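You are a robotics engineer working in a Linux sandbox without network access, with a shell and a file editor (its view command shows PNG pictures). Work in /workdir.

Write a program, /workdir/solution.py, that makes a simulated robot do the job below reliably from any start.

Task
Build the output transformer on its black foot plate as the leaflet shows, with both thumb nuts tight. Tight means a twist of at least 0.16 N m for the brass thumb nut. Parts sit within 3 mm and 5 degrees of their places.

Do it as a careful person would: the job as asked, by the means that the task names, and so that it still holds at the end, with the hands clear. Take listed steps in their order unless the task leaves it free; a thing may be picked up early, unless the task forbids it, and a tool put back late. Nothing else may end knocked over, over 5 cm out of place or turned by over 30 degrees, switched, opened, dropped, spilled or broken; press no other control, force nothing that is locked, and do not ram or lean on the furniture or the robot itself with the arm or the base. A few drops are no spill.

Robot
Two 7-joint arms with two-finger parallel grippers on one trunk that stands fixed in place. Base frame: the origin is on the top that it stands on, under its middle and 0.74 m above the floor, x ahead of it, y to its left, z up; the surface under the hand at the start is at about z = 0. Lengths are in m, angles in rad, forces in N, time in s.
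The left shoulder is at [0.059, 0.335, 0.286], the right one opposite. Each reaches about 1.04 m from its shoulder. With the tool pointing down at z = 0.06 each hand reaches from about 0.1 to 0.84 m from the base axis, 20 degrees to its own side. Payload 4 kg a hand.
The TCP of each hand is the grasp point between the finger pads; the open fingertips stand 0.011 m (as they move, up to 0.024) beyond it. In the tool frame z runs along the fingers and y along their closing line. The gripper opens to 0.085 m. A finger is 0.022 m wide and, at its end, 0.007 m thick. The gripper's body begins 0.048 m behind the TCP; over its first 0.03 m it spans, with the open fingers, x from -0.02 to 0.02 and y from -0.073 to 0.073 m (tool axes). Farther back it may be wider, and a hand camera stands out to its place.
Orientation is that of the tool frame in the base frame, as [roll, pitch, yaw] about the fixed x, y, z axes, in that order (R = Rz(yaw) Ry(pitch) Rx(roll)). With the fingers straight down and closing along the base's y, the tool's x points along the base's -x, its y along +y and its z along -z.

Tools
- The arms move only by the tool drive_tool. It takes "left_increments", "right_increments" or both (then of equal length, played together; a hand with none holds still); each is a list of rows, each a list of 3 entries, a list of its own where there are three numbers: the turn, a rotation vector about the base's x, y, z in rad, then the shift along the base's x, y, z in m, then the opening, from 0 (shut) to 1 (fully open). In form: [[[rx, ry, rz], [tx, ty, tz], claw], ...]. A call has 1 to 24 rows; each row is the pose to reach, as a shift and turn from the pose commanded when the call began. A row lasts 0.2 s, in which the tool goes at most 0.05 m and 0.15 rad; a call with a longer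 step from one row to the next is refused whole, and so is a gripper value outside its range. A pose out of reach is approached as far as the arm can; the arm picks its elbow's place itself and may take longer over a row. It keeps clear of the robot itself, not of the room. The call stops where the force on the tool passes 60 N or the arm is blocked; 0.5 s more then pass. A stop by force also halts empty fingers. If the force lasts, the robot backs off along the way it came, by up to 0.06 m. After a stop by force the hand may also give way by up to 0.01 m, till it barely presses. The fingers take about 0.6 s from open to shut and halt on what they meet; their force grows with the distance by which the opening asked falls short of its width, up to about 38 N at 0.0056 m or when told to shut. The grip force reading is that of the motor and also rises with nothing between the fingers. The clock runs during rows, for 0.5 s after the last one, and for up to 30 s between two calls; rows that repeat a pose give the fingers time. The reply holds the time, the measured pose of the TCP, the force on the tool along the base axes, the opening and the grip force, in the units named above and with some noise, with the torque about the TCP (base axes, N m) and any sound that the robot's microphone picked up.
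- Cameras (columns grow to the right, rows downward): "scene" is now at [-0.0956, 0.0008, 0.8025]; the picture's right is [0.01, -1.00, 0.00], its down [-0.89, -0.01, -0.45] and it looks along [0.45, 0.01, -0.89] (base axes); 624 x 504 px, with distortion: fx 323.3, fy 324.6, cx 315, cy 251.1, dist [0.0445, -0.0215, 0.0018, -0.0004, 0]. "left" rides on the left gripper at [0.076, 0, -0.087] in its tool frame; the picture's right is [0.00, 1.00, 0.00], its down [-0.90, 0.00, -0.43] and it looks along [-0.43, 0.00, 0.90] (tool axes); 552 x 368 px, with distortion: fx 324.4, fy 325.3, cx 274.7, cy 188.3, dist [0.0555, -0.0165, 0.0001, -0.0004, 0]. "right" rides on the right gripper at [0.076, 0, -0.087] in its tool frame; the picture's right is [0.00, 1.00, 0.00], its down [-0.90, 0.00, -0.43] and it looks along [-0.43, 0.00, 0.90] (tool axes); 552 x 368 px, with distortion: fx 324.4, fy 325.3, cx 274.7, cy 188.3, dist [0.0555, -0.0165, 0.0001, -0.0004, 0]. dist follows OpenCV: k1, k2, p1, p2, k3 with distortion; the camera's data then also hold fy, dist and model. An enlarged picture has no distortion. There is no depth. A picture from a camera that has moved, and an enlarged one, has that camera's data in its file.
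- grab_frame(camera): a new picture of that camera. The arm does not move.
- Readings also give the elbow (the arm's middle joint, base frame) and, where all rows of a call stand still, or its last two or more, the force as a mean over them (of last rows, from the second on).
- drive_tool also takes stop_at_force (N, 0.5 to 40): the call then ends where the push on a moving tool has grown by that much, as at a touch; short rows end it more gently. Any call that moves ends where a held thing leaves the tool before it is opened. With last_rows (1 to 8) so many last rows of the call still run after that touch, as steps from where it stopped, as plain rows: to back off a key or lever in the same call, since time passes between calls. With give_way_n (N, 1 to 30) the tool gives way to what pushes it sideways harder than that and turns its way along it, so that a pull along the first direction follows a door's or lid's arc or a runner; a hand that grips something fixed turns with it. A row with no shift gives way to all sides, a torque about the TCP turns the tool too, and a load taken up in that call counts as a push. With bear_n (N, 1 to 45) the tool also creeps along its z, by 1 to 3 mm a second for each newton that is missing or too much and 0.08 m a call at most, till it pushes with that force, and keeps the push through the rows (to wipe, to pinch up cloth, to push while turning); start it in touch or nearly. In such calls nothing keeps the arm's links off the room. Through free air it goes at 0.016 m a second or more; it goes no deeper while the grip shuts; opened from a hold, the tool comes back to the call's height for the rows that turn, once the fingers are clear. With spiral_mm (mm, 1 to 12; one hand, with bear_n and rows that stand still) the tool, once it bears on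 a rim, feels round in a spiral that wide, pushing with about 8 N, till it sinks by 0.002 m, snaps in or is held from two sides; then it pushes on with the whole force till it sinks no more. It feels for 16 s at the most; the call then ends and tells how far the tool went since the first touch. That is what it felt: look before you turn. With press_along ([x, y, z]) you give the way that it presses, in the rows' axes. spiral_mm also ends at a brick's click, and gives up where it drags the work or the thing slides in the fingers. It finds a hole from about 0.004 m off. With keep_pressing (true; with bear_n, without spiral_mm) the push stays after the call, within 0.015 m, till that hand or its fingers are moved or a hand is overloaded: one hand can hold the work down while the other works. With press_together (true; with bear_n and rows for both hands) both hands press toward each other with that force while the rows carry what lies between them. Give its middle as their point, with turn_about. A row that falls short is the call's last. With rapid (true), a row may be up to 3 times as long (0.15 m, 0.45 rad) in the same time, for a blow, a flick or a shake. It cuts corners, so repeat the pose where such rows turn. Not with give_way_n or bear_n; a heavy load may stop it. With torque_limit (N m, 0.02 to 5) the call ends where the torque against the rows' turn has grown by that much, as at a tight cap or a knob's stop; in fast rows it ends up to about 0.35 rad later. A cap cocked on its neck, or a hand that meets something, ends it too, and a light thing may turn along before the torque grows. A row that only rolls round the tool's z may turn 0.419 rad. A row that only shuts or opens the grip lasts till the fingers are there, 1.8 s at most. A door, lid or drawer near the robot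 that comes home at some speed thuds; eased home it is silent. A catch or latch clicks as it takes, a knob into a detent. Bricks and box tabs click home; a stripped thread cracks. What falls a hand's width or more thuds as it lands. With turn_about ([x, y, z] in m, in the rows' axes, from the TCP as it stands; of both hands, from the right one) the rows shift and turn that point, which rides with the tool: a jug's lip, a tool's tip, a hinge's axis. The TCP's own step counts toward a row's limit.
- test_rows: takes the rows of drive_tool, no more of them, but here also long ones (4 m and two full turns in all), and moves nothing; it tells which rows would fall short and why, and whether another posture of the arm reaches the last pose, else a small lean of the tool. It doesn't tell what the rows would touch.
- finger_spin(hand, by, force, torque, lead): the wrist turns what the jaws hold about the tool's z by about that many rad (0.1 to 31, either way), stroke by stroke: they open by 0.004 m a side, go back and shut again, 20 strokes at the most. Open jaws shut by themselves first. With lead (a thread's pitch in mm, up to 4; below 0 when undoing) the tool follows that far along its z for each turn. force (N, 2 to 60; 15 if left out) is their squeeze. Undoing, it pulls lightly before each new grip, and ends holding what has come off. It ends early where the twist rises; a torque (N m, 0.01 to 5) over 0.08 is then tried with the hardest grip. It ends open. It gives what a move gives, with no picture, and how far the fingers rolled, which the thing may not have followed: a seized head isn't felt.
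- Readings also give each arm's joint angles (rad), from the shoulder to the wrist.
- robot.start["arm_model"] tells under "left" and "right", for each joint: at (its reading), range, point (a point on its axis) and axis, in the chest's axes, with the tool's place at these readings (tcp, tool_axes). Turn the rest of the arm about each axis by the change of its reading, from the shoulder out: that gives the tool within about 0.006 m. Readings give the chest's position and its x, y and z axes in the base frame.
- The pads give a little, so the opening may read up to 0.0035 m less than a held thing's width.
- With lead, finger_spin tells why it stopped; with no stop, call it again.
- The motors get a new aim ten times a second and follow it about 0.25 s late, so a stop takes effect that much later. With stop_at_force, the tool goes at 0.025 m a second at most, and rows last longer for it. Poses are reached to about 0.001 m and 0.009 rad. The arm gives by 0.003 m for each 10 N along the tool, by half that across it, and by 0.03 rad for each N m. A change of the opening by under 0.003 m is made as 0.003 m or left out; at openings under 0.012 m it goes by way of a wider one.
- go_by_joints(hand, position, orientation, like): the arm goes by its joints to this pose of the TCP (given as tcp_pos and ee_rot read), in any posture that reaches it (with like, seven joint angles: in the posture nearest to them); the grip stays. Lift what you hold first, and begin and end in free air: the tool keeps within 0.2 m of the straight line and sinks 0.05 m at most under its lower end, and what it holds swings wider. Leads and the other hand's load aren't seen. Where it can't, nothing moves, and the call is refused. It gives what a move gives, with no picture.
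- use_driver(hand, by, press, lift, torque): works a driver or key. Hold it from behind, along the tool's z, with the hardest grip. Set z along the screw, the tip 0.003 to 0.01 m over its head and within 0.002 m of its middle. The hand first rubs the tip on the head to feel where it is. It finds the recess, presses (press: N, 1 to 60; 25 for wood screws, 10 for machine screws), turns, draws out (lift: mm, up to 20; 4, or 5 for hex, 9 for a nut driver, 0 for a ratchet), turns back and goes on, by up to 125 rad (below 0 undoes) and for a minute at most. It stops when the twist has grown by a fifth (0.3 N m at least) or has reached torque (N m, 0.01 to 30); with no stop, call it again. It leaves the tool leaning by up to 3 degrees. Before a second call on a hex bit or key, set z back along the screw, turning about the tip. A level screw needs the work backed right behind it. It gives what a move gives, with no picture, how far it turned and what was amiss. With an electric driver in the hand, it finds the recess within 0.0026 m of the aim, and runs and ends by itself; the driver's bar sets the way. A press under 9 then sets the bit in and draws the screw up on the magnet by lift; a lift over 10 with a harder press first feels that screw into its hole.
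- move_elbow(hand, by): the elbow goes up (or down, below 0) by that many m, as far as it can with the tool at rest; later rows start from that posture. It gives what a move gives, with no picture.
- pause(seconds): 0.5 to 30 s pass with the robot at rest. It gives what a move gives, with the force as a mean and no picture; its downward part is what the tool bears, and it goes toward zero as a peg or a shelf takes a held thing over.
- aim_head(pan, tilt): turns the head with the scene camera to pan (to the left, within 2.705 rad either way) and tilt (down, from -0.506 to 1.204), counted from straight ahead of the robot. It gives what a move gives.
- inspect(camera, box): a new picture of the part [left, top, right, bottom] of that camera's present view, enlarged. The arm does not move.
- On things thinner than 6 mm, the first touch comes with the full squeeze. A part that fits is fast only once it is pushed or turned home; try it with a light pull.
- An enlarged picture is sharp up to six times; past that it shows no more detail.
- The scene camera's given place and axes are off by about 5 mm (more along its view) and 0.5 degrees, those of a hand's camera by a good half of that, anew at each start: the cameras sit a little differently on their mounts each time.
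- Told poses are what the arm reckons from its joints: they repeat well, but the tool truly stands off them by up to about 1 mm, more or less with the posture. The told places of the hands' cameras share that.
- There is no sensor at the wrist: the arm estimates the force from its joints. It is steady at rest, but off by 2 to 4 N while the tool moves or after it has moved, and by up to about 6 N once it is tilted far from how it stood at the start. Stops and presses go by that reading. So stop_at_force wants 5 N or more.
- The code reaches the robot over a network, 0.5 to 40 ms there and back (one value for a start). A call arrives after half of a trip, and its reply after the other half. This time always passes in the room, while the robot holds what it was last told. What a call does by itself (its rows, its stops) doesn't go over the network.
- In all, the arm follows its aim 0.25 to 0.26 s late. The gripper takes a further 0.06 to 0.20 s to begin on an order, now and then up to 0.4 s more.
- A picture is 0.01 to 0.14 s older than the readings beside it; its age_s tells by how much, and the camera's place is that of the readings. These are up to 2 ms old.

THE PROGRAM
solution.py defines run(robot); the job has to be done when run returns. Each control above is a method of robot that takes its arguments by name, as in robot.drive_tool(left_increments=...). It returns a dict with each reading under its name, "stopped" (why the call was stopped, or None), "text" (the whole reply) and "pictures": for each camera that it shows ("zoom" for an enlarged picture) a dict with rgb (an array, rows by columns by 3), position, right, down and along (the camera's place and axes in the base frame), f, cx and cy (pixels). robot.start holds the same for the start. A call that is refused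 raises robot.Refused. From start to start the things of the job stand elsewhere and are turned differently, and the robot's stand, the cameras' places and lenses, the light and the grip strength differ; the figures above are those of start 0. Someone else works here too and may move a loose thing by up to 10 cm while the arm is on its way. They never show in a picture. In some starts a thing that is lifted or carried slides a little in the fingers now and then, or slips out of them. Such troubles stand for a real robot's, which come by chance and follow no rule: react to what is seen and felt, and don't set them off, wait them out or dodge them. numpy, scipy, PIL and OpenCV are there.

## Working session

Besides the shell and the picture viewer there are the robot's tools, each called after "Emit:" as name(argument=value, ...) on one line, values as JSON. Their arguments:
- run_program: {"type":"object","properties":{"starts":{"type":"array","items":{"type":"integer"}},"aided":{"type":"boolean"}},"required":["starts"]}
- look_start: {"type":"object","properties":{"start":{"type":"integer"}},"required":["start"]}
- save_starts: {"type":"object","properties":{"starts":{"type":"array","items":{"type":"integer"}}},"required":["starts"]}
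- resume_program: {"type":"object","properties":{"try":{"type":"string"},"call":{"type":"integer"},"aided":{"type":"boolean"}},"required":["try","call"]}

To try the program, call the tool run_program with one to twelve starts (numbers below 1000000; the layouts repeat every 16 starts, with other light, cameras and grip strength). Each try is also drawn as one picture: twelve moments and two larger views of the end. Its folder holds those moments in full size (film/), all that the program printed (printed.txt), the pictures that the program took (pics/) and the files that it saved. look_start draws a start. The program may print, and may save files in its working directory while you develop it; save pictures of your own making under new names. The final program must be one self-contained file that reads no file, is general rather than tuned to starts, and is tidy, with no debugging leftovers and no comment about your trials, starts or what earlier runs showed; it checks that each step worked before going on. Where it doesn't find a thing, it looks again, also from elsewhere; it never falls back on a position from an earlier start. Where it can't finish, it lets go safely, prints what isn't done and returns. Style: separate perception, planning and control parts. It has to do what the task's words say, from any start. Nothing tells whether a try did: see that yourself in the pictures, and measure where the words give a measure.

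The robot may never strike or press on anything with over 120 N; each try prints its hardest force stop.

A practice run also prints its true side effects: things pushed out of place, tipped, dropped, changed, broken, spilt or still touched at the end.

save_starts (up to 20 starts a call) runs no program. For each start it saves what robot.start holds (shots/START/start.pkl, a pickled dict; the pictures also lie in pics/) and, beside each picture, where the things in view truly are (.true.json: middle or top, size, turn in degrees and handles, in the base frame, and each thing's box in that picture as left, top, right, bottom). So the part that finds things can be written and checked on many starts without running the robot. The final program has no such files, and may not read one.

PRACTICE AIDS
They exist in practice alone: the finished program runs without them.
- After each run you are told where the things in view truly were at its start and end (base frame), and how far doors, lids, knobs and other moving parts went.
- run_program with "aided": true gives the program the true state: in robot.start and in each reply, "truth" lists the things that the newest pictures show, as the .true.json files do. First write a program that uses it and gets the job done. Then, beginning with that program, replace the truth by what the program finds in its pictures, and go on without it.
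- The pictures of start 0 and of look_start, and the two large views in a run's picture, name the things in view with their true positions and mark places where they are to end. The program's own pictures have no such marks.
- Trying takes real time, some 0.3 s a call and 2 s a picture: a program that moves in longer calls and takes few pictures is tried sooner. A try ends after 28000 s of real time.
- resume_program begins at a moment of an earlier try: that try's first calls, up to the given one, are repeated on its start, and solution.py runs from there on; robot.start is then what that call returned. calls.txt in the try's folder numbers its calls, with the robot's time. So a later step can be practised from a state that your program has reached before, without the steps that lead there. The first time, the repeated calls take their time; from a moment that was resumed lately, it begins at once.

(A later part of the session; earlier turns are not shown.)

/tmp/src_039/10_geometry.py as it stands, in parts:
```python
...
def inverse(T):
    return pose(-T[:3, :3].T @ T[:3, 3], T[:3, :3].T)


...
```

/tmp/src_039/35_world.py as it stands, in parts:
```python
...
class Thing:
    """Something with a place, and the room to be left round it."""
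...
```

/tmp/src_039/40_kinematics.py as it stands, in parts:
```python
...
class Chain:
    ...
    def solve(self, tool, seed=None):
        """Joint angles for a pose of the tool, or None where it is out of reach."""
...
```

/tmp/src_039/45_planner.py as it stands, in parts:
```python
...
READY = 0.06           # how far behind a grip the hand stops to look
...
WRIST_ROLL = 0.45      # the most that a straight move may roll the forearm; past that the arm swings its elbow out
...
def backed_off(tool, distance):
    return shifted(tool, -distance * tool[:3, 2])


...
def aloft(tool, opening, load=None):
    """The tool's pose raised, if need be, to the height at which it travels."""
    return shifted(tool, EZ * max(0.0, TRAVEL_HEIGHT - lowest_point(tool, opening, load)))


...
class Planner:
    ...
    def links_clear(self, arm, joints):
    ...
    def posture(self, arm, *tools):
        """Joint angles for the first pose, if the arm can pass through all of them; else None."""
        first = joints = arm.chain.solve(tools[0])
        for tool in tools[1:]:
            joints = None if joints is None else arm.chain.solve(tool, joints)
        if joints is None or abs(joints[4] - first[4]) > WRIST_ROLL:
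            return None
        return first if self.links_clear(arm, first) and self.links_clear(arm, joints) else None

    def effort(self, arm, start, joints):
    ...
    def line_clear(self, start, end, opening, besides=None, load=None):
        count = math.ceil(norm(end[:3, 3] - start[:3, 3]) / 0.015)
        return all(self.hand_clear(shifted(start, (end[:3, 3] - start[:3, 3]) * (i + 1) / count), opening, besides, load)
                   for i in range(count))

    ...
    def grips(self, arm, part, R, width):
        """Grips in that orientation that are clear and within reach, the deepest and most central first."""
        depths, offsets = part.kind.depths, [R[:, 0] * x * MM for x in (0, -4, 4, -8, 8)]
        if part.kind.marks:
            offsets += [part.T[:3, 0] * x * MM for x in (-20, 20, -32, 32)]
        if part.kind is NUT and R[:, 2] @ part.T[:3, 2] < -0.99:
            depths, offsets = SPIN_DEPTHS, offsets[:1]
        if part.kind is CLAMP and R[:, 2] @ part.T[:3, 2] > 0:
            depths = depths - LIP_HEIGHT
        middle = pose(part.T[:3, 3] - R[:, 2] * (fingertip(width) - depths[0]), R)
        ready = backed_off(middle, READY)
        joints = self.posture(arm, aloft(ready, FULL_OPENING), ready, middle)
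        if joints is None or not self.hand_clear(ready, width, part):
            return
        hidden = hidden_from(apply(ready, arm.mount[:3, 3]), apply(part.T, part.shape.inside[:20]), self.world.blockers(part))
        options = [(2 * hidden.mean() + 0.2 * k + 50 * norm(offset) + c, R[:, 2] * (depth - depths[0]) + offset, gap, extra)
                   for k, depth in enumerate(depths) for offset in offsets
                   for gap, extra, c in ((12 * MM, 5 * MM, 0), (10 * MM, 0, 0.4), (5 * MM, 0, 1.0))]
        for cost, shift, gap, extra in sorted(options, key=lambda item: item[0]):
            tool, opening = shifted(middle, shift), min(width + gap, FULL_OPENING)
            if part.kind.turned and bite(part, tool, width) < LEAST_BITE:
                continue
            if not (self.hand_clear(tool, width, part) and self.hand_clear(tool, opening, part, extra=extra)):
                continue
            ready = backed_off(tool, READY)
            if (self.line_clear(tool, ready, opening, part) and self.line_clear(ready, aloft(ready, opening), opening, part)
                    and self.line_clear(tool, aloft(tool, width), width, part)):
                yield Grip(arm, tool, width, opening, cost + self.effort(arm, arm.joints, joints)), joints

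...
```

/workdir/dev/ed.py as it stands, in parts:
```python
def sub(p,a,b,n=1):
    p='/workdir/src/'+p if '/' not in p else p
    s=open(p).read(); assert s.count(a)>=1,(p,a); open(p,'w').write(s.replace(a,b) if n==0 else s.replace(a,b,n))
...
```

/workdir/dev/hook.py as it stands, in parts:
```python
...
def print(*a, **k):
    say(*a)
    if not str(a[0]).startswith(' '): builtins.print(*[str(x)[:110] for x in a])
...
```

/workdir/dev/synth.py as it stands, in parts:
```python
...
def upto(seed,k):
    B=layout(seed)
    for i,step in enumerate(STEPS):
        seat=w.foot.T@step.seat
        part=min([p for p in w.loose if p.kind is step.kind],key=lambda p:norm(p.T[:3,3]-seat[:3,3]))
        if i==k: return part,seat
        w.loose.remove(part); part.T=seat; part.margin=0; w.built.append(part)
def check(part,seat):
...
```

```bash
cd /workdir && cat > /tmp/e.py <<'EOF'
exec(open('/workdir/dev/ed.py').read())
f='src/45_planner.py'
sub(f,'''        first = joints = arm.chain.solve(tools[0])
        for tool in tools[1:]:
            joints = None if joints is None else arm.chain.solve(tool, joints)
        if joints is None or abs(joints[4] - first[4]) > WRIST_ROLL:
            return None
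        return first if self.links_clear(arm, first) and self.links_clear(arm, joints) else None
''','''        path = []
        for tool in tools:
            path.append(arm.chain.solve(tool, path[-1] if path else None))
            if path[-1] is None or abs(path[-1][4] - path[0][4]) > WRIST_ROLL:
                return None
        return path[0] if all(self.links_clear(arm, joints) for joints in path) else None
''')
sub(f,'''            ready = backed_off(tool, READY)
            if (self.line_clear(tool, ready, opening, part) and self.line_clear(ready, aloft(ready, opening), opening, part)
                    and self.line_clear(tool, aloft(tool, width), width, part)):
''','''            ready, lifted = backed_off(tool, READY), aloft(tool, width, Thing(part.shape, inverse(tool) @ part.T))
            if (self.posture(arm, aloft(ready, opening), ready, tool, lifted) is not None
                    and self.line_clear(tool, ready, opening, part) and self.line_clear(tool, lifted, width, part)
                    and self.line_clear(ready, aloft(ready, opening), opening, part)):
''')
EOF
python /tmp/e.py && ./build.sh dev/hook.py && cat dev/rp.py && cat src/35_world.py
```

```text
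2637 solution.py
# helpers to load states / recorded fit arguments of a run offline
exec(open('/workdir/dev/common.py').read())
import pickle,os
_CONST = {n: v for n, v in list(globals().items()) if isinstance(v, (Kind, Shape))}
class _U(pickle.Unpickler):
    run=None
    def persistent_load(self, k):
        if k[0]=='png': return cv2.imdecode(np.frombuffer(k[1],np.uint8),-1).astype(np.float32)
        if k[0]=='cache': return {}
        if k[0]=='ones': return np.ones(k[1],np.float32)
        return STEPS[k[1]] if k[0] == 'step' else None if k[0] == 'robot' else globals()[k[1]].shape if k[0] == 's' else globals()[k[1]]
def state(run,name):
    f=glob.glob(f'/workdir/runs/{run}*/{name}*.pkl')[0]; u=_U(open(f,'rb')); u.run=run; return u.load()
def args(run,n): return state(run,'args/%03d'%n)
def cpic(run,call):
    d=glob.glob(f'/workdir/runs/{run}*')[0]
    calls=[int(l.split()[0]) for l in open(d+'/calls.txt') if l[0].isdigit() and ('inspect' in l or 'grab' in l)]
    ns=sorted(int(os.path.basename(f).split('_')[0]) for f in glob.glob(d+'/pics/*.png')); ns=[n for n in ns if n]
    return pic(run,ns[calls.index(call)])
def names(w):
    n={id(w.table):'table',id(w.board):'board',id(w.mast):'mast',id(w.clutter):'clutter',id(w.foot):'foot'}
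    return lambda t: n.get(id(t)) or (t.kind.name if hasattr(t,'kind') else 'base' if t in w.bases else 'leaflet' if t in w.leaflets else 'stand' if t in w.stands else 'wall')
def hits(pl,tool,opening,part):
    nm=names(pl.world)
    return sorted({nm(t)+':'+l for t in pl.world.things(part) for l,s,r in (('f',fingers(opening),FINGER_ROOM),('p',PALM,PALM_ROOM)) if collide(s,tool,t.shape,t.T,r+t.margin)})
def why(b,part,goals,lean):
    pl=b.planner; kind=part.kind; c=collections.Counter()
    for cost,R,width in sorted(pl.orientations(part,goals,lean),key=lambda i:i[0]):
        out=[]
        for arm in pl.arms:
            mid=pose(part.T[:3,3]-R[:,2]*(fingertip(width)-kind.depths[0]),R); ready=backed_off(mid,READY)
            if pl.posture(arm,aloft(ready,FULL_OPENING),ready,mid) is None: out.append('reach' if arm.chain.solve(mid) is None else 'links'); continue
            g=list(itertools.islice(pl.grips(arm,part,R,width),1))
            if g: out.append('GRIP place=%s'%(any(pl.placings(arm,g[0][1],part,inverse(g[0][0].tool)@part.T,width,goals,lean,6))))
            else: out.append(hits(pl,shifted(mid,R[:,2]*(kind.depths[-1]-kind.depths[0])),width+5*MM,part)+['rdy']+hits(pl,ready,width,part))
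        print('%.2f w%.0f z'%(cost,width*1e3),R[:,2],'x',R[:,0],out)


# ======================================================================================
# Perception: where the parts are
# ======================================================================================

LOOSE = spread(0.01, 0.006, 0.15, 0.2)
KNOWN = spread(2 * MM, 1.5 * MM, 0.003, 0.01)
HELD = np.array([2.5 * MM, 1.2 * MM, 2.5 * MM, 0.015, 0.1, 0.015])
CERTAIN, SURE, LIKELY, POSSIBLE = 0.97, 0.88, 0.72, 0.55  # grades of merit


class Thing:
    """Something with a place, and the room to be left round it."""

    def __init__(self, shape, T, margin=0.0):
        self.shape, self.T, self.margin = shape, T, margin


class Part(Thing):
    def __init__(self, kind, T, doubtful=False):
        super().__init__(kind.shape, T, 1.5 * MM)
        self.kind, self.doubtful, self.failed_grips = kind, doubtful, []


class World:
    """What has been seen of the bench. The foot plate comes first among the things that are built."""

    def __init__(self, shoulders):
        self.table, self.mast = Thing(TABLE, pose()), Thing(MAST, pose(), 0.015)
        self.bases = [Thing(ARM_BASE, pose(shoulder * [1, 1, 0]), 0.015) for shoulder in shoulders]
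        self.board = self.foot = self.clutter = None
        self.surfaces, self.furniture = [self.table], [self.mast]
        self.leaflets, self.stands, self.loose, self.built = [], [], [], []
        self.lost_at = []  # where parts have gone missing since the last search

    def furnish(self, board, leaflets):
        self.board, self.clutter = Thing(BOARD, board), Thing(BEYOND_MAT, board)
        self.surfaces = [self.table, self.board]
        self.stands = [Thing(shape, board @ T) for _, shape, T in STANDS]
        self.leaflets = [Thing(LEAFLET, T, 4 * MM) for T in leaflets]
        self.furniture = [self.mast, self.clutter, Thing(WALL, board, 0.02), *self.leaflets]

    def things(self, besides=None):
        everything = self.surfaces + self.furniture + self.bases + self.stands + self.built + self.loose
        return [thing for thing in everything if thing is not besides]

    def blockers(self, besides=None):
        """The shapes that can hide something from a camera."""
        movable = [(thing.shape, thing.T) for thing in self.built + self.loose + self.leaflets if thing is not besides]
        return movable + [(BOARD_BULK, self.board.T), (MAST_FOOT, self.mast.T)] + [(ARM_FOOT, base.T) for base in self.bases]

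    def missing(self):
        """How many parts of each kind are neither built in nor known to lie anywhere."""
        known = collections.Counter(part.kind for part in self.built[1:] + self.loose)
        return collections.Counter(step.kind for step in STEPS) - known

    def beyond_board(self, points):
        """How far points lie beyond the board's rim; negative on the board."""
        return BOARD.solids[0].side_distance(apply(inverse(self.board.T), points))

    def outward(self, point):
        """The way off the board across the rim that is nearest to a point."""
        local = apply(inverse(self.board.T), point)
        axis = int((np.abs(local[:2]) - BOARD.high[:2]).argmax())
        return self.board.T[:3, axis] * math.copysign(1, local[axis])

    def ground(self, point):
        """The height of the board or the table under a point."""
        return BOARD_TOP * MM if self.beyond_board(point) < 0 else 0.0

    def sunk(self, points):
        """How deep the deepest of the points lies in the table or the board; negative if all are above them."""
        return float(((self.beyond_board(points) < -1 * MM) * BOARD_TOP * MM - points[:, 2]).max())

    def gap(self, kind, points):
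        """How far the points of a part are from the nearest thing of another kind that could bear them."""
        bearers = self.surfaces + self.stands + self.built + [part for part in self.loose if part.kind is not kind]
        return min(thing.shape.distance(apply(inverse(thing.T), points)).min() for thing in bearers)

    def floor(self, point):
        """The height of the uppermost fixed surface under a point."""
        tops = [thing.T[2, 3] + solid.centre[2] + solid.half[2] * thing.T[2, 2] for thing in self.stands + self.built
                for solid in thing.shape.solids if solid.side_distance(apply(inverse(thing.T), point)) < 0]
        return max(tops, default=self.ground(point))

    def rest(self, kind, R, point):
        """The pose of a part that lies over a point. On a stand, the clamp's lips hang down beside it."""
        floor = self.floor(point)
        if kind is CLAMP and R[2, 2] > 0.9 and floor > self.ground(point):
            return pose([*point[:2], floor + CLAMP.shape.high[2]], R)
        return lying(kind, R, point, floor)


@functools.cache
def attitudes(kind, thoroughness):
    """Orientations to look for: 0 upright, 1 every way in which the part can lie level, 2 any way at all."""
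    rests = [rest for rest, _ in kind.rests[:None if thoroughness else 1]]
    step = np.clip(4.5 * MM / kind.shape.reach, 0.06, 0.3) * (1.5 if thoroughness == 2 else 1)
    if thoroughness == 2:
        ups = unit(grid(*[[-1, -0.4, 0, 0.4, 1]] * 3))
        rests = [swing(up + 1e-6 * EX, EZ) for up in ups if norm(up) > 0.5 and (up[2] > 0 or len(kind.rests) > 1)]
    found = []
    for rest in rests:
        alike = np.array([rest @ S[:3, :3] for S in kind.symmetries])
        if all((alike[:, 2] @ other[2]).max() < 0.95 for other, _ in found):
            period = 2 * math.pi / (np.abs(alike[:, 2] - rest[2]).max(axis=1) < 0.01).sum()
            found.append((rest, np.arange(0, period, step) if period > 1 else [0.0]))
    return [rot(EZ * spin) @ rest for rest, spins in found for spin in spins]


def lying(kind, R, point, floor):
    return pose([*point[:2], floor + kind.height(R)], R)


def level_poses(kind, point, world):
    return [world.rest(kind, R, point) for R in attitudes(kind, 1)]


def slanting_poses(kind, point, world):
    """Ways in which a part with its middle over that point can lie with one side up on the board's rim."""
    beyond, outward = world.beyond_board(point), world.outward(point)
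    poses = []
    for R in attitudes(kind, 1):
        reach = float((kind.shape.skin @ R.T @ outward).max())
        if -0.012 < beyond < reach + 0.012:
            for run in (1.8 * reach, 1.1 * reach):
                slope = math.asin(min(BOARD_TOP * MM / run, 0.8))
                poses.append(lying(kind, rot(np.cross(EZ, outward) * slope) @ R, point, 0))
    return poses


def share_shown(shape, T, view):
    """The share of a shape's edges that are within the picture and not behind anything known."""
    return len(outline(view, shape, T)[0]) / max(1, len(outline(view, shape, T, use_blockers=False)[0]))


def share_marked(shape, T, points, view):
    """The share of some points of a shape at which the picture shows an edge though the shape has none."""
    pixels, scale = view.project(points), view.scale(T[:3, 3])
    edges, k = outline(view, shape, T, use_blockers=False)[1], max(1, round(0.6 * MM * scale))
    plain = np.linalg.norm(pixels[:, None] - edges, axis=2).min(axis=1, initial=np.inf) > max(2 * MM * scale, 3)
    x, y = np.round(pixels[plain & view.frames(pixels, k + 1)]).astype(int).T
    image = view.smoothed(max(0.8, 0.3 * MM * scale))
    slope = np.hypot((image[y, x + k] - image[y, x - k]).mean(axis=1), (image[y + k, x] - image[y - k, x]).mean(axis=1))
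    return (slope > 20).sum() / max(len(slope), 30)


def merit(kind, fit, view):
    """About 1 for a right fit; less where few edges bear it out, little of the part shows or its faces look wrong."""
    points = apply(fit.T, kind.shape.inside)
    shown = points[~view.blocked(points)]
    colours = view.colours(shown)
    colours = colours[~glaring(colours)]
    off_colour = np.median(stray(colours, kind.colour)) - 1 if len(colours) > 0.1 * len(points) else 0.0
    marked = 0.0 if kind.turned or kind.marks else share_marked(kind.shape, fit.T, shown[:200], view) - 0.12
    support = fit.quality / kind.clarity * min(1.0, share_shown(kind.shape, fit.T, view) / 0.6)
    return support - 0.5 * max(0.0, off_colour) - max(0.0, marked)


def faced(kind, fit, believed, view):
    """The fit of a plate with its lips or pins on the side that the picture shows; in doubt, as was believed."""
    if kind.marks:
        away, toward = sorted((fit.T, fit.T @ pose(rotation=INVERTED)),
                              key=lambda T: apply(inverse(T), view.eye)[2] * kind.marks.high[2])
        shown = refine(kind.marks, toward, [view], KNOWN, 1.5 * MM).quality
        fit.T = toward if shown > (0.3 if toward[:3, 2] @ believed[:3, 2] > 0 else 0.6) else away
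    return fit


def settled(kind, fit, views, world):
    """The fit again with the part resting on the bench, and level if the pictures allow that."""
    view, up, R = views[0], fit.T[2, :3], kind.squared(fit.T[:3, :3])
    sunk = world.sunk(apply(fit.T, kind.shape.skin))
    options = [(fit.T[:3, :3], fit.T[2, 3] + sunk, 0.15)] if sunk > 1 * MM or len(views) == 1 else []
    if angle_between(R[2], up) < 0.05 + 1.5 * MM / kind.shape.reach + 0.3 * (len(views) == 1):
        options = [(R, world.rest(kind, R, fit.T[:3, 3])[2, 3], 0.003), (R, fit.T[2, 3], 0.003)][:1 + (sunk < 0)] + options
    for R, height, tip in options:
        if abs(height - fit.T[2, 3]) < 0.03 * view.depth(fit.T[:3, 3]):
            start = pose(view.on_plane(view.project(fit.T[:3, 3]), height), R)
            again = refine(kind.shape, start, views, spread(5 * MM, 0.6 * MM, tip, 0.1), 1.5 * MM)
            if again.quality > fit.quality - (0.12 if sunk > 2 * MM else 0.05):
                again.T[2, 3] = height if tip < 0.01 else again.T[2, 3]
                return again
    return fit


def follow(kind, T, views, world, reach=0.015, thoroughness=2):
    """Find a part near a pose; the newest picture comes first. None if it isn't there."""
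    point, cell = T[:3, 3], np.clip(kind.shape.reach / 25, 0.7 * MM, 1.5 * MM)
    stages = [lambda: [nudged(T, np.r_[0, 0, 0, EZ * a]) for a in (0, -0.1, 0.1)],
              lambda: level_poses(kind, point, world),
              lambda: slanting_poses(kind, point, world),
              lambda: [pose(point, R) for R in attitudes(kind, 2)]]

    def worth(fit):
        skin = apply(fit.T, kind.shape.skin)
        amiss = max(world.sunk(skin), world.gap(kind, skin) - 0.01) / views[0].depth(point)
        return merit(kind, fit, views[0]) - 8 * max(0.0, amiss - 0.02)

    best, to_beat = None, POSSIBLE
    for stage in stages[:4 if kind.turned else (1, 3, 4)[thoroughness]]:
        fits = candidates(kind.shape, stage(), views, LOOSE, reach, cell, 7, colour=kind.colour)
        fit = max((faced(kind, fit, T, views[0]) for fit in fits), key=worth, default=None)
        if fit is not None and worth(fit) > to_beat:
            best, to_beat = fit, worth(fit) + 0.03
        if to_beat > CERTAIN and not kind.turned:
            break
    if best is not None:
        best = settled(kind, best, views, world)
        best.T, best.merit = kind.nearest(best.T, T), worth(best)
    return best


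def find_in_hand(kind, expected, views):
    """Find a held part in pictures reckoned in the tool's frame. It may have slid or swung between the pads."""
    expected = pose(expected[:3, 3], kind.squared(expected[:3, :3], EY))
    best = refine(kind.shape, expected, views, HELD, 2.0 * MM)
    shifts = np.vstack([grid((-2.5, 0, 2.5), [0], (-2.5, 0, 2.5)), grid([0], (-1.2, 1.2), [0])]) * MM
    others = [refine(kind.shape, shifted(expected, shift), views, HELD, 1.2 * MM) for shift in shifts]
    if max(fit.quality for fit in [best, *others]) < 0.78:
        pivot = pose(EZ * (fingertip(kind.size[1]) - 4 * MM))
        guesses = [shifted(pivot @ turn(EY * a) @ inverse(pivot) @ expected, EZ * z * MM)
                   for a in np.radians(np.arange(-48, 49, 4)) for z in (-3, 0, 3, 6, 10)]
        others += candidates(kind.shape, guesses, views, HELD, 0.012, keep=6)
    return max([best, *others], key=lambda fit: fit.quality + 0.06 * (fit is best) - 10 * norm(difference(fit.T, expected)[:3]))


def find_near_seat(kind, seat, views):
    """Find a part that may have stuck on the way to its seat, or lies askew; None if it isn't there."""
    tips = [np.zeros(3)] + [a * seat[:3, axis] for axis in (0, 1) for a in (-0.4, -0.2, 0.2, 0.4)]
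    guesses = [nudged(seat, np.r_[EZ * z * MM, tip + EZ * spin]) for z in range(0, 41, 4) for tip in tips
               for spin in ((0,) if kind.turned else (-0.12, 0, 0.12))]
    fit = locate(kind.shape, guesses, views, LOOSE, 0.02, keep=8, colour=kind.colour)
    return fit if fit is not None and merit(kind, fit, views[0]) > LIKELY else None


def find_known(shape, T, views):
    """Find something that is within a millimetre or two of a pose. Little of it may show, so steps are short."""
    shifts = np.vstack([np.zeros(3), *(side * np.diag([1.2, 1.2, 2.0]) * MM for side in SIDES)])
    fits = [refine(shape, shifted(T, shift), views, KNOWN, 1.0 * MM) for shift in shifts]
    fits.append(refine(shape, T, views, KNOWN, 2.5 * MM))
    return max(fits, key=lambda fit: fit.quality - 30 * norm(fit.T[:3, 3] - T[:3, 3]))
```

```bash
cd /workdir && cat > /tmp/t1.py <<'EOF'
import sys
sys.argv=['x']
exec(open('/workdir/dev/synth.py').read())
np.set_printoptions(precision=2,suppress=True,linewidth=200)
for seed,k in [(1,12),(5,9),(6,2),(14,12),(16,7),(24,10),(33,0),(107,6),(108,9),(109,4),(119,12),(129,13),(133,0),(108,2),(114,6),(125,13),(1,6),(32,10)]:
    part,seat=upto(seed,k); t=time.time()
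    print(seed,k,part.kind.name,part.T[:3,3].round(3),check(part,seat),'%.0fs'%(time.time()-t),flush=True)
EOF
timeout 550 python /tmp/t1.py
```

```text
1 12 thumb nut [0.25 0.35 0.02] ['lay'] 5s
5 9 spacer [0.21 0.34 0.01] [] 2s
6 2 red coil [0.23 0.35 0.01] [] 2s
14 12 thumb nut [0.23 0.4  0.02] ['lay'] 4s
16 7 core bar [0.25 0.39 0.02] [] 1s
24 10 spacer [ 0.44 -0.16  0.02] [] 7s
33 0 core [0.32 0.31 0.02] ['lay', 'NOLIFT', False, 'tilt 52'] 3s
107 6 red coil [0.21 0.36 0.01] [] 2s
108 9 spacer [0.43 0.28 0.02] [] 12s
109 4 yellow coil [0.19 0.42 0.01] ['lay'] 3s
119 12 thumb nut [0.24 0.35 0.02] ['lay'] 5s
129 13 thumb nut [ 0.52 -0.16  0.01] [] 1s
133 0 core [0.37 0.28 0.04] [] 2s
108 2 red coil [0.03 0.15 0.01] ['lay'] 2s
114 6 red coil [0.04 0.5  0.01] ['NOLIFT', True, 'tilt 30'] 1s
125 13 thumb nut [0.12 0.45 0.01] ['lay'] 3s
1 6 red coil [0.01 0.19 0.01] ['lay'] 12s
32 10 spacer [ 0.22 -0.37  0.01] [] 2s
```

```bash
cd /workdir && cp -r src /tmp/src_040 && (nohup nice -n 19 python dev/synth.py 200 260 > /tmp/s2.txt 2>&1 &)
```

```text
(no output)
```

Emit:
run_program(starts=[32,33,34,35,36,37,38,39])

```text
start 32: the program ran to its end; ended at 1669 s after 836 calls; force stops 0; side effects: none; picture: runs/040_start32/film.png
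truly, at the start (base frame, m): three-legged core middle [0.301, 0.184, 0.037], turned 155.0 degrees; insulating washer middle [0.225, -0.317, 0.024], turned -90.0 degrees; red coil middle [0.531, 0.235, 0.006], turned -120.0 degrees; insulating washer middle [0.31, -0.317, 0.024], turned -90.0 degrees; yellow coil middle [0.054, 0.202, 0.006], turned 60.0 degrees; insulating washer middle [0.395, -0.317, 0.024], turned -90.0 degrees; red coil middle [0.317, 0.262, 0.013], turned 103.0 degrees; core bar middle [0.162, -0.055, 0.014], turned 52.0 degrees; steel clamp middle [0.385, 0.035, 0.022], turned -90.0 degrees; ceramic spacer middle [0.336, 0.036, 0.017], turned -176.0 degrees; ceramic spacer middle [0.263, 0.045, 0.017], turned 64.0 degrees; brown terminal board middle [0.385, -0.145, 0.028], turned -90.0 degrees; brass thumb nut middle [0.154, -0.154, 0.007], turned 141.0 degrees; brass thumb nut middle [0.337, -0.173, 0.016], turned -123.0 degrees; transformer leaflet middle [0.581, -0.075, 0.133], turned -92.0 degrees; transformer kit board middle [0.31, -0.055, 0.012], turned -90.0 degrees
truly, at the end (base frame, m): three-legged core middle [0.25, -0.055, 0.043], turned 89.0 degrees; red coil middle [0.25, -0.055, 0.064], turned -90.0 degrees; red coil middle [0.25, -0.055, 0.037], turned 90.0 degrees; steel clamp middle [0.25, -0.055, 0.084], turned -91.0 degrees; ceramic spacer middle [0.25, -0.113, 0.097], turned 168.0 degrees; brown terminal board middle [0.25, -0.056, 0.109], turned -90.0 degrees; brass thumb nut middle [0.249, -0.113, 0.116], turned -38.0 degrees; brass thumb nut middle [0.251, 0.003, 0.115], turned -173.0 degrees
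The transformer is built and both thumb nuts are tight.
sim 1669 s, real 1597 s

start 33: the program ran to its end; ended at 1639 s after 819 calls; force stops 0; side effects: none; picture: runs/040_start33/film.png
truly, at the start (base frame, m): three-legged core middle [0.249, 0.181, 0.037], turned 142.0 degrees; insulating washer middle [0.275, -0.267, 0.024], turned -90.0 degrees; red coil middle [0.344, 0.349, 0.006], turned -16.0 degrees; insulating washer middle [0.36, -0.267, 0.024], turned -90.0 degrees; yellow coil middle [0.352, 0.151, 0.015], turned 9.0 degrees; insulating washer middle [0.445, -0.267, 0.024], turned -90.0 degrees; red coil middle [0.472, 0.212, 0.015], turned -168.0 degrees; core bar middle [0.105, 0.197, 0.007], turned 49.0 degrees; steel clamp middle [0.435, 0.085, 0.022], turned -90.0 degrees; ceramic spacer middle [0.312, -0.36, 0.008], turned -15.0 degrees; ceramic spacer middle [0.245, -0.16, 0.017], turned 47.0 degrees; brown terminal board middle [0.435, -0.095, 0.028], turned -90.0 degrees; brass thumb nut middle [0.291, -0.126, 0.016], turned 12.0 degrees; brass thumb nut middle [0.212, 0.069, 0.011], turned -160.0 degrees; transformer leaflet middle [0.624, 0.03, 0.133], turned -90.0 degrees; transformer kit board middle [0.36, -0.005, 0.012], turned -90.0 degrees
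truly, at the end (base frame, m): three-legged core middle [0.3, -0.005, 0.043], turned 89.0 degrees; red coil middle [0.3, -0.005, 0.064], turned -91.0 degrees; yellow coil middle [0.3, -0.005, 0.05], turned -91.0 degrees; red coil middle [0.299, -0.004, 0.037], turned 89.0 degrees; steel clamp middle [0.3, -0.005, 0.084], turned -90.0 degrees; brown terminal board middle [0.299, -0.005, 0.109], turned -90.0 degrees; brass thumb nut middle [0.299, -0.063, 0.116], turned 26.0 degrees; brass thumb nut middle [0.3, 0.053, 0.115], turned 72.0 degrees
The transformer is built and both thumb nuts are tight.
sim 1639 s, real 1522 s

start 34: the program ran to its end; ended at 1563 s after 808 calls; force stops 0; side effects: none; picture: runs/040_start34/film.png
truly, at the start (base frame, m): three-legged core middle [0.353, 0.342, 0.033], turned -46.0 degrees; insulating washer middle [0.275, -0.267, 0.024], turned -90.0 degrees; red coil middle [0.41, 0.205, 0.015], turned 94.0 degrees; insulating washer middle [0.36, -0.267, 0.024], turned -90.0 degrees; yellow coil middle [0.441, 0.335, 0.01], turned 69.0 degrees; insulating washer middle [0.445, -0.267, 0.024], turned -90.0 degrees; red coil middle [0.324, 0.17, 0.015], turned -12.0 degrees; core bar middle [0.21, 0.118, 0.014], turned -1.0 degrees; steel clamp middle [0.435, 0.085, 0.022], turned -90.0 degrees; ceramic spacer middle [0.237, 0.039, 0.017], turned 67.0 degrees; ceramic spacer middle [0.245, -0.119, 0.017], turned -36.0 degrees; brown terminal board middle [0.435, -0.095, 0.028], turned -90.0 degrees; brass thumb nut middle [0.488, 0.103, 0.016], turned -44.0 degrees; brass thumb nut middle [0.327, -0.164, 0.016], turned -105.0 degrees; black foot plate middle [0.3, -0.005, 0.063], turned -90.0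 degrees; transformer kit board middle [0.36, -0.005, 0.012], turned -90.0 degrees
truly, at the end (base frame, m): three-legged core middle [0.3, -0.004, 0.043], turned -91.0 degrees; red coil middle [0.301, -0.004, 0.037], turned 89.0 degrees; yellow coil middle [0.3, -0.004, 0.05], turned 90.0 degrees; red coil middle [0.3, -0.005, 0.064], turned -91.0 degrees; steel clamp middle [0.3, -0.004, 0.084], turned -91.0 degrees; brown terminal board middle [0.299, -0.005, 0.109], turned -91.0 degrees; brass thumb nut middle [0.301, 0.054, 0.115], turned -179.0 degrees; brass thumb nut middle [0.299, -0.062, 0.116], turned -138.0 degrees
Setback: the fingers met something over the red coil
Setback: the red coil isn't where it was seen
Setback: the spacer doesn't go home
The transformer is built and both thumb nuts are tight.
sim 1564 s, real 1486 s

start 35: the program ran to its end; ended at 1560 s after 781 calls; force stops 0; side effects: none; picture: runs/040_start35/film.png
truly, at the start (base frame, m): three-legged core middle [0.371, 0.543, 0.033], turned 121.0 degrees; insulating washer middle [0.275, -0.067, 0.024], turned -90.0 degrees; red coil middle [0.275, 0.461, 0.015], turned -90.0 degrees; insulating washer middle [0.36, -0.067, 0.024], turned -90.0 degrees; yellow coil middle [0.419, 0.412, 0.015], turned -90.0 degrees; insulating washer middle [0.445, -0.067, 0.024], turned -90.0 degrees; red coil middle [0.202, 0.448, 0.011], turned 81.0 degrees; core bar middle [0.317, 0.375, 0.016], turned 103.0 degrees; steel clamp middle [0.435, 0.285, 0.022], turned -90.0 degrees; ceramic spacer middle [0.17, 0.266, 0.008], turned -155.0 degrees; ceramic spacer middle [0.167, -0.029, 0.008], turned -175.0 degrees; brown terminal board middle [0.435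, 0.105, 0.028], turned -90.0 degrees; brass thumb nut middle [0.327, -0.148, 0.007], turned 108.0 degrees; brass thumb nut middle [0.215, -0.143, 0.007], turned 79.0 degrees; steel thumb nut middle [0.245, 0.733, 0.119], turned -90.0 degrees; transformer kit board middle [0.36, 0.195, 0.012], turned -90.0 degrees
truly, at the end (base frame, m): three-legged core middle [0.3, 0.196, 0.043], turned 89.0 degrees; red coil middle [0.301, 0.195, 0.037], turned -91.0 degrees; yellow coil middle [0.3, 0.196, 0.05], turned -91.0 degrees; red coil middle [0.3, 0.196, 0.064], turned 90.0 degrees; core bar middle [0.3, 0.195, 0.078], turned 90.0 degrees; steel clamp middle [0.3, 0.195, 0.084], turned -90.0 degrees; brown terminal board middle [0.3, 0.195, 0.109], turned -91.0 degrees; brass thumb nut middle [0.301, 0.253, 0.116], turned -54.0 degrees; brass thumb nut middle [0.299, 0.137, 0.116], turned 13.0 degrees
The transformer is built and both thumb nuts are tight.
sim 1560 s, real 1445 s

start 36: the program ran to its end; ended at 1560 s after 799 calls; force stops 0; side effects: none; picture: runs/040_start36/film.png
truly, at the start (base frame, m): three-legged core middle [0.226, 0.21, 0.037], turned 109.0 degrees; insulating washer middle [0.275, -0.067, 0.024], turned -90.0 degrees; insulating washer middle [0.36, -0.067, 0.024], turned -90.0 degrees; yellow coil middle [0.333, 0.5, 0.015], turned -72.0 degrees; insulating washer middle [0.445, -0.067, 0.024], turned -90.0 degrees; red coil middle [0.266, 0.343, 0.015], turned -28.0 degrees; core bar middle [0.47, 0.523, 0.007], turned 6.0 degrees; steel clamp middle [0.435, 0.285, 0.022], turned -90.0 degrees; ceramic spacer middle [0.481, -0.158, 0.008], turned 138.0 degrees; ceramic spacer middle [0.15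, -0.046, 0.008], turned 140.0 degrees; brown terminal board middle [0.435, 0.105, 0.028], turned -90.0 degrees; brass thumb nut middle [0.425, -0.006, 0.016], turned -78.0 degrees; brass thumb nut middle [0.376, -0.009, 0.016], turned -5.0 degrees; black foot plate middle [0.3, 0.195, 0.063], turned -90.0 degrees; transformer kit board middle [0.36, 0.195, 0.012], turned -90.0 degrees; transformer leaflet middle [0.621, 0.223, 0.133], turned -91.0 degrees
truly, at the end (base frame, m): three-legged core middle [0.3, 0.196, 0.043], turned 90.0 degrees; insulating washer middle [0.3, 0.195, 0.03], turned -90.0 degrees; red coil middle [0.3, 0.195, 0.064], turned 90.0 degrees; insulating washer middle [0.3, 0.195, 0.043], turned -90.0 degrees; yellow coil middle [0.3, 0.196, 0.05], turned -90.0 degrees; insulating washer middle [0.3, 0.196, 0.057], turned -90.0 degrees; red coil middle [0.301, 0.196, 0.037], turned -90.0 degrees; core bar middle [0.301, 0.195, 0.078], turned -90.0 degrees; steel clamp middle [0.301, 0.196, 0.084], turned -90.0 degrees; ceramic spacer middle [0.3, 0.138, 0.097], turned -131.0 degrees; brown terminal board middle [0.3, 0.196, 0.109], turned -90.0 degrees; brass thumb nut middle [0.3, 0.138, 0.116], turned -69.0 degrees; brass thumb nut middle [0.301, 0.254, 0.116], turned -171.0 degrees
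Setback: the jaws didn't close on the core bar
Setback: the core bar isn't where it was seen
The transformer is built and both thumb nuts are tight.
sim 1560 s, real 1524 s

start 37: the program ran to its end; ended at 1508 s after 790 calls; force stops 0; side effects: none; picture: runs/040_start37/film.png
truly, at the start (base frame, m): three-legged core middle [0.142, 0.07, 0.028], turned 27.0 degrees; insulating washer middle [0.275, -0.267, 0.024], turned -90.0 degrees; red coil middle [0.206, 0.259, 0.012], turned 16.0 degrees; insulating washer middle [0.36, -0.267, 0.024], turned -90.0 degrees; yellow coil middle [0.354, 0.138, 0.015], turned 45.0 degrees; insulating washer middle [0.445, -0.267, 0.024], turned -90.0 degrees; red coil middle [0.442, 0.215, 0.015], turned 97.0 degrees; core bar middle [0.465, 0.317, 0.014], turned 59.0 degrees; steel clamp middle [0.435, 0.085, 0.022], turned -90.0 degrees; ceramic spacer middle [0.241, 0.144, 0.017], turned -155.0 degrees; ceramic spacer middle [0.36, 0.072, 0.017], turned 75.0 degrees; brown terminal board middle [0.435, -0.095, 0.028], turned -90.0 degrees; brass thumb nut middle [0.357, -0.164, 0.016], turned 127.0 degrees; brass thumb nut middle [0.144, -0.164, 0.007], turned 156.0 degrees; transformer leaflet middle [0.64, -0.048, 0.133], turned -88.0 degrees; transformer kit board middle [0.36, -0.005, 0.012], turned -90.0 degrees
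truly, at the end (base frame, m): three-legged core middle [0.3, -0.005, 0.043], turned 90.0 degrees; red coil middle [0.301, -0.006, 0.064], turned -90.0 degrees; yellow coil middle [0.3, -0.006, 0.05], turned 90.0 degrees; red coil middle [0.301, -0.005, 0.037], turned 90.0 degrees; core bar middle [0.3, -0.005, 0.078], turned 89.0 degrees; steel clamp middle [0.3, -0.005, 0.084], turned -90.0 degrees; ceramic spacer middle [0.3, -0.062, 0.097], turned -150.0 degrees; brown terminal board middle [0.3, -0.005, 0.109], turned -90.0 degrees; brass thumb nut middle [0.301, 0.053, 0.115], turned 94.0 degrees; brass thumb nut middle [0.299, -0.063, 0.116], turned -145.0 degrees
Setback: the spacer isn't where it was seen
The transformer is built and both thumb nuts are tight.
sim 1508 s, real 1420 s

start 38: the program ran to its end; ended at 1558 s after 780 calls; force stops 0; side effects: none; picture: runs/040_start38/film.png
truly, at the start (base frame, m): three-legged core middle [0.186, -0.008, 0.033], turned -132.0 degrees; insulating washer middle [0.275, -0.167, 0.024], turned -90.0 degrees; red coil middle [0.251, 0.368, 0.015], turned 111.0 degrees; insulating washer middle [0.36, -0.167, 0.024], turned -90.0 degrees; yellow coil middle [0.402, 0.422, 0.011], turned -101.0 degrees; insulating washer middle [0.445, -0.167, 0.024], turned -90.0 degrees; red coil middle [0.475, 0.359, 0.015], turned -111.0 degrees; core bar middle [0.496, 0.255, 0.016], turned 75.0 degrees; steel clamp middle [0.435, 0.185, 0.022], turned -90.0 degrees; ceramic spacer middle [0.299, -0.253, 0.008], turned -169.0 degrees; ceramic spacer middle [0.56, -0.176, 0.008], turned -82.0 degrees; brown terminal board middle [0.435, 0.005, 0.028], turned -90.0 degrees; brass thumb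 nut middle [0.493, -0.074, 0.016], turned 128.0 degrees; brass thumb nut middle [0.169, 0.169, 0.007], turned 175.0 degrees; yellow duster middle [0.295, -0.356, 0.018], its own corners [[0.342, -0.33, 0.001], [0.383, -0.407, 0.012], [0.207, -0.363, 0.001], [0.188, -0.283, 0.002]], 24% lying open; transformer leaflet middle [0.637, 0.079, 0.133], turned -90.0 degrees
truly, at the end (base frame, m): three-legged core middle [0.3, 0.095, 0.043], turned -91.0 degrees; red coil middle [0.3, 0.095, 0.037], turned 89.0 degrees; yellow coil middle [0.3, 0.095, 0.05], turned -90.0 degrees; insulating washer middle [0.3, 0.095, 0.057], turned -91.0 degrees; red coil middle [0.3, 0.095, 0.064], turned -91.0 degrees; core bar middle [0.299, 0.095, 0.078], turned 89.0 degrees; steel clamp middle [0.3, 0.095, 0.084], turned -91.0 degrees; ceramic spacer middle [0.3, 0.037, 0.097], turned -56.0 degrees; brown terminal board middle [0.3, 0.094, 0.109], turned -91.0 degrees; brass thumb nut middle [0.299, 0.037, 0.115], turned 54.0 degrees; brass thumb nut middle [0.301, 0.153, 0.116], turned -121.0 degrees
Setback: the jaws didn't close on the yellow coil
Setback: the yellow coil isn't where it was seen
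The transformer is built and both thumb nuts are tight.
sim 1558 s, real 1478 s

start 39: the program ran to its end; ended at 1674 s after 835 calls; force stops 0; side effects: none; picture: runs/040_start39/film.png
truly, at the start (base frame, m): three-legged core middle [0.132, 0.068, 0.012], turned 92.0 degrees; insulating washer middle [0.225, -0.117, 0.024], turned -90.0 degrees; red coil middle [0.155, 0.235, 0.011], turned 91.0 degrees; insulating washer middle [0.31, -0.117, 0.024], turned -90.0 degrees; yellow coil middle [0.26, 0.395, 0.015], turned 26.0 degrees; insulating washer middle [0.395, -0.117, 0.024], turned -90.0 degrees; red coil middle [0.321, 0.499, 0.006], turned -50.0 degrees; core bar middle [0.441, 0.407, 0.016], turned 136.0 degrees; steel clamp middle [0.385, 0.235, 0.022], turned -90.0 degrees; ceramic spacer middle [0.215, 0.242, 0.017], turned 164.0 degrees; ceramic spacer middle [0.423, -0.2, 0.008], turned -122.0 degrees; brown terminal board middle [0.385, 0.055, 0.028], turned -90.0 degrees; brass thumb nut middle [0.176, 0.156, 0.016], turned 18.0 degrees; brass thumb nut middle [0.436, -0.025, 0.016], turned 22.0 degrees; power supply leaflet middle [0.529, 0.745, 0.133], turned -90.0 degrees; green capacitor cover middle [0.195, 0.765, 0.081], turned -90.0 degrees
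truly, at the end (base frame, m): three-legged core middle [0.25, 0.145, 0.043], turned -91.0 degrees; red coil middle [0.25, 0.146, 0.037], turned 90.0 degrees; yellow coil middle [0.25, 0.145, 0.05], turned -90.0 degrees; red coil middle [0.25, 0.145, 0.064], turned -91.0 degrees; core bar middle [0.25, 0.144, 0.078], turned 90.0 degrees; steel clamp middle [0.25, 0.145, 0.084], turned -90.0 degrees; ceramic spacer middle [0.249, 0.086, 0.097], turned -33.0 degrees; brown terminal board middle [0.251, 0.145, 0.109], turned -91.0 degrees; brass thumb nut middle [0.251, 0.203, 0.116], turned -45.0 degrees; brass thumb nut middle [0.249, 0.087, 0.116], turned 108.0 degrees
The transformer is built and both thumb nuts are tight.
sim 1674 s, real 1534 s
```

```bash
cd /workdir; grep -v "^ *aim error\|seated" runs/040_start34/printed.txt | head -60; grep -c . /tmp/s2.txt; grep "NO\|LOOP" /tmp/s2.txt
```

```text
Setback: the fingers met something over the red coil
Setback: the red coil isn't where it was seen
Setback: the spacer doesn't go home
The transformer is built and both thumb nuts are tight.
sim 1564 s, real 1486 s
540
217 7 core_bar board [0.36 0.2 ] at [-352.  208.    7.] tilt 0 drag NOLIFT True tilt 45 3s
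222 6 red_coil board [0.31 0.04] at [-332.  186.    5.] tilt 0 NOLIFT False tilt 15 5s
227 6 red_coil board [0.31 0.04] at [-235.  209.    5.] tilt 0 NOGRIP 10s
234 10 spacer board [0.31 0.14] at [-230.  209.    8.] tilt 0 NOGRIP 8s
252 10 spacer board [0.36 0.1 ] at [223. 219.   7.] tilt 90 NOGRIP 3s
253 10 spacer board [ 0.36 -0.01] at [-216.  217.    8.] tilt 0 NOLIFT False tilt 30 4s
254 0 core board [0.31 0.04] at [-310.   91.   21.] tilt 84 lay NOLIFT False tilt 45 3s
```

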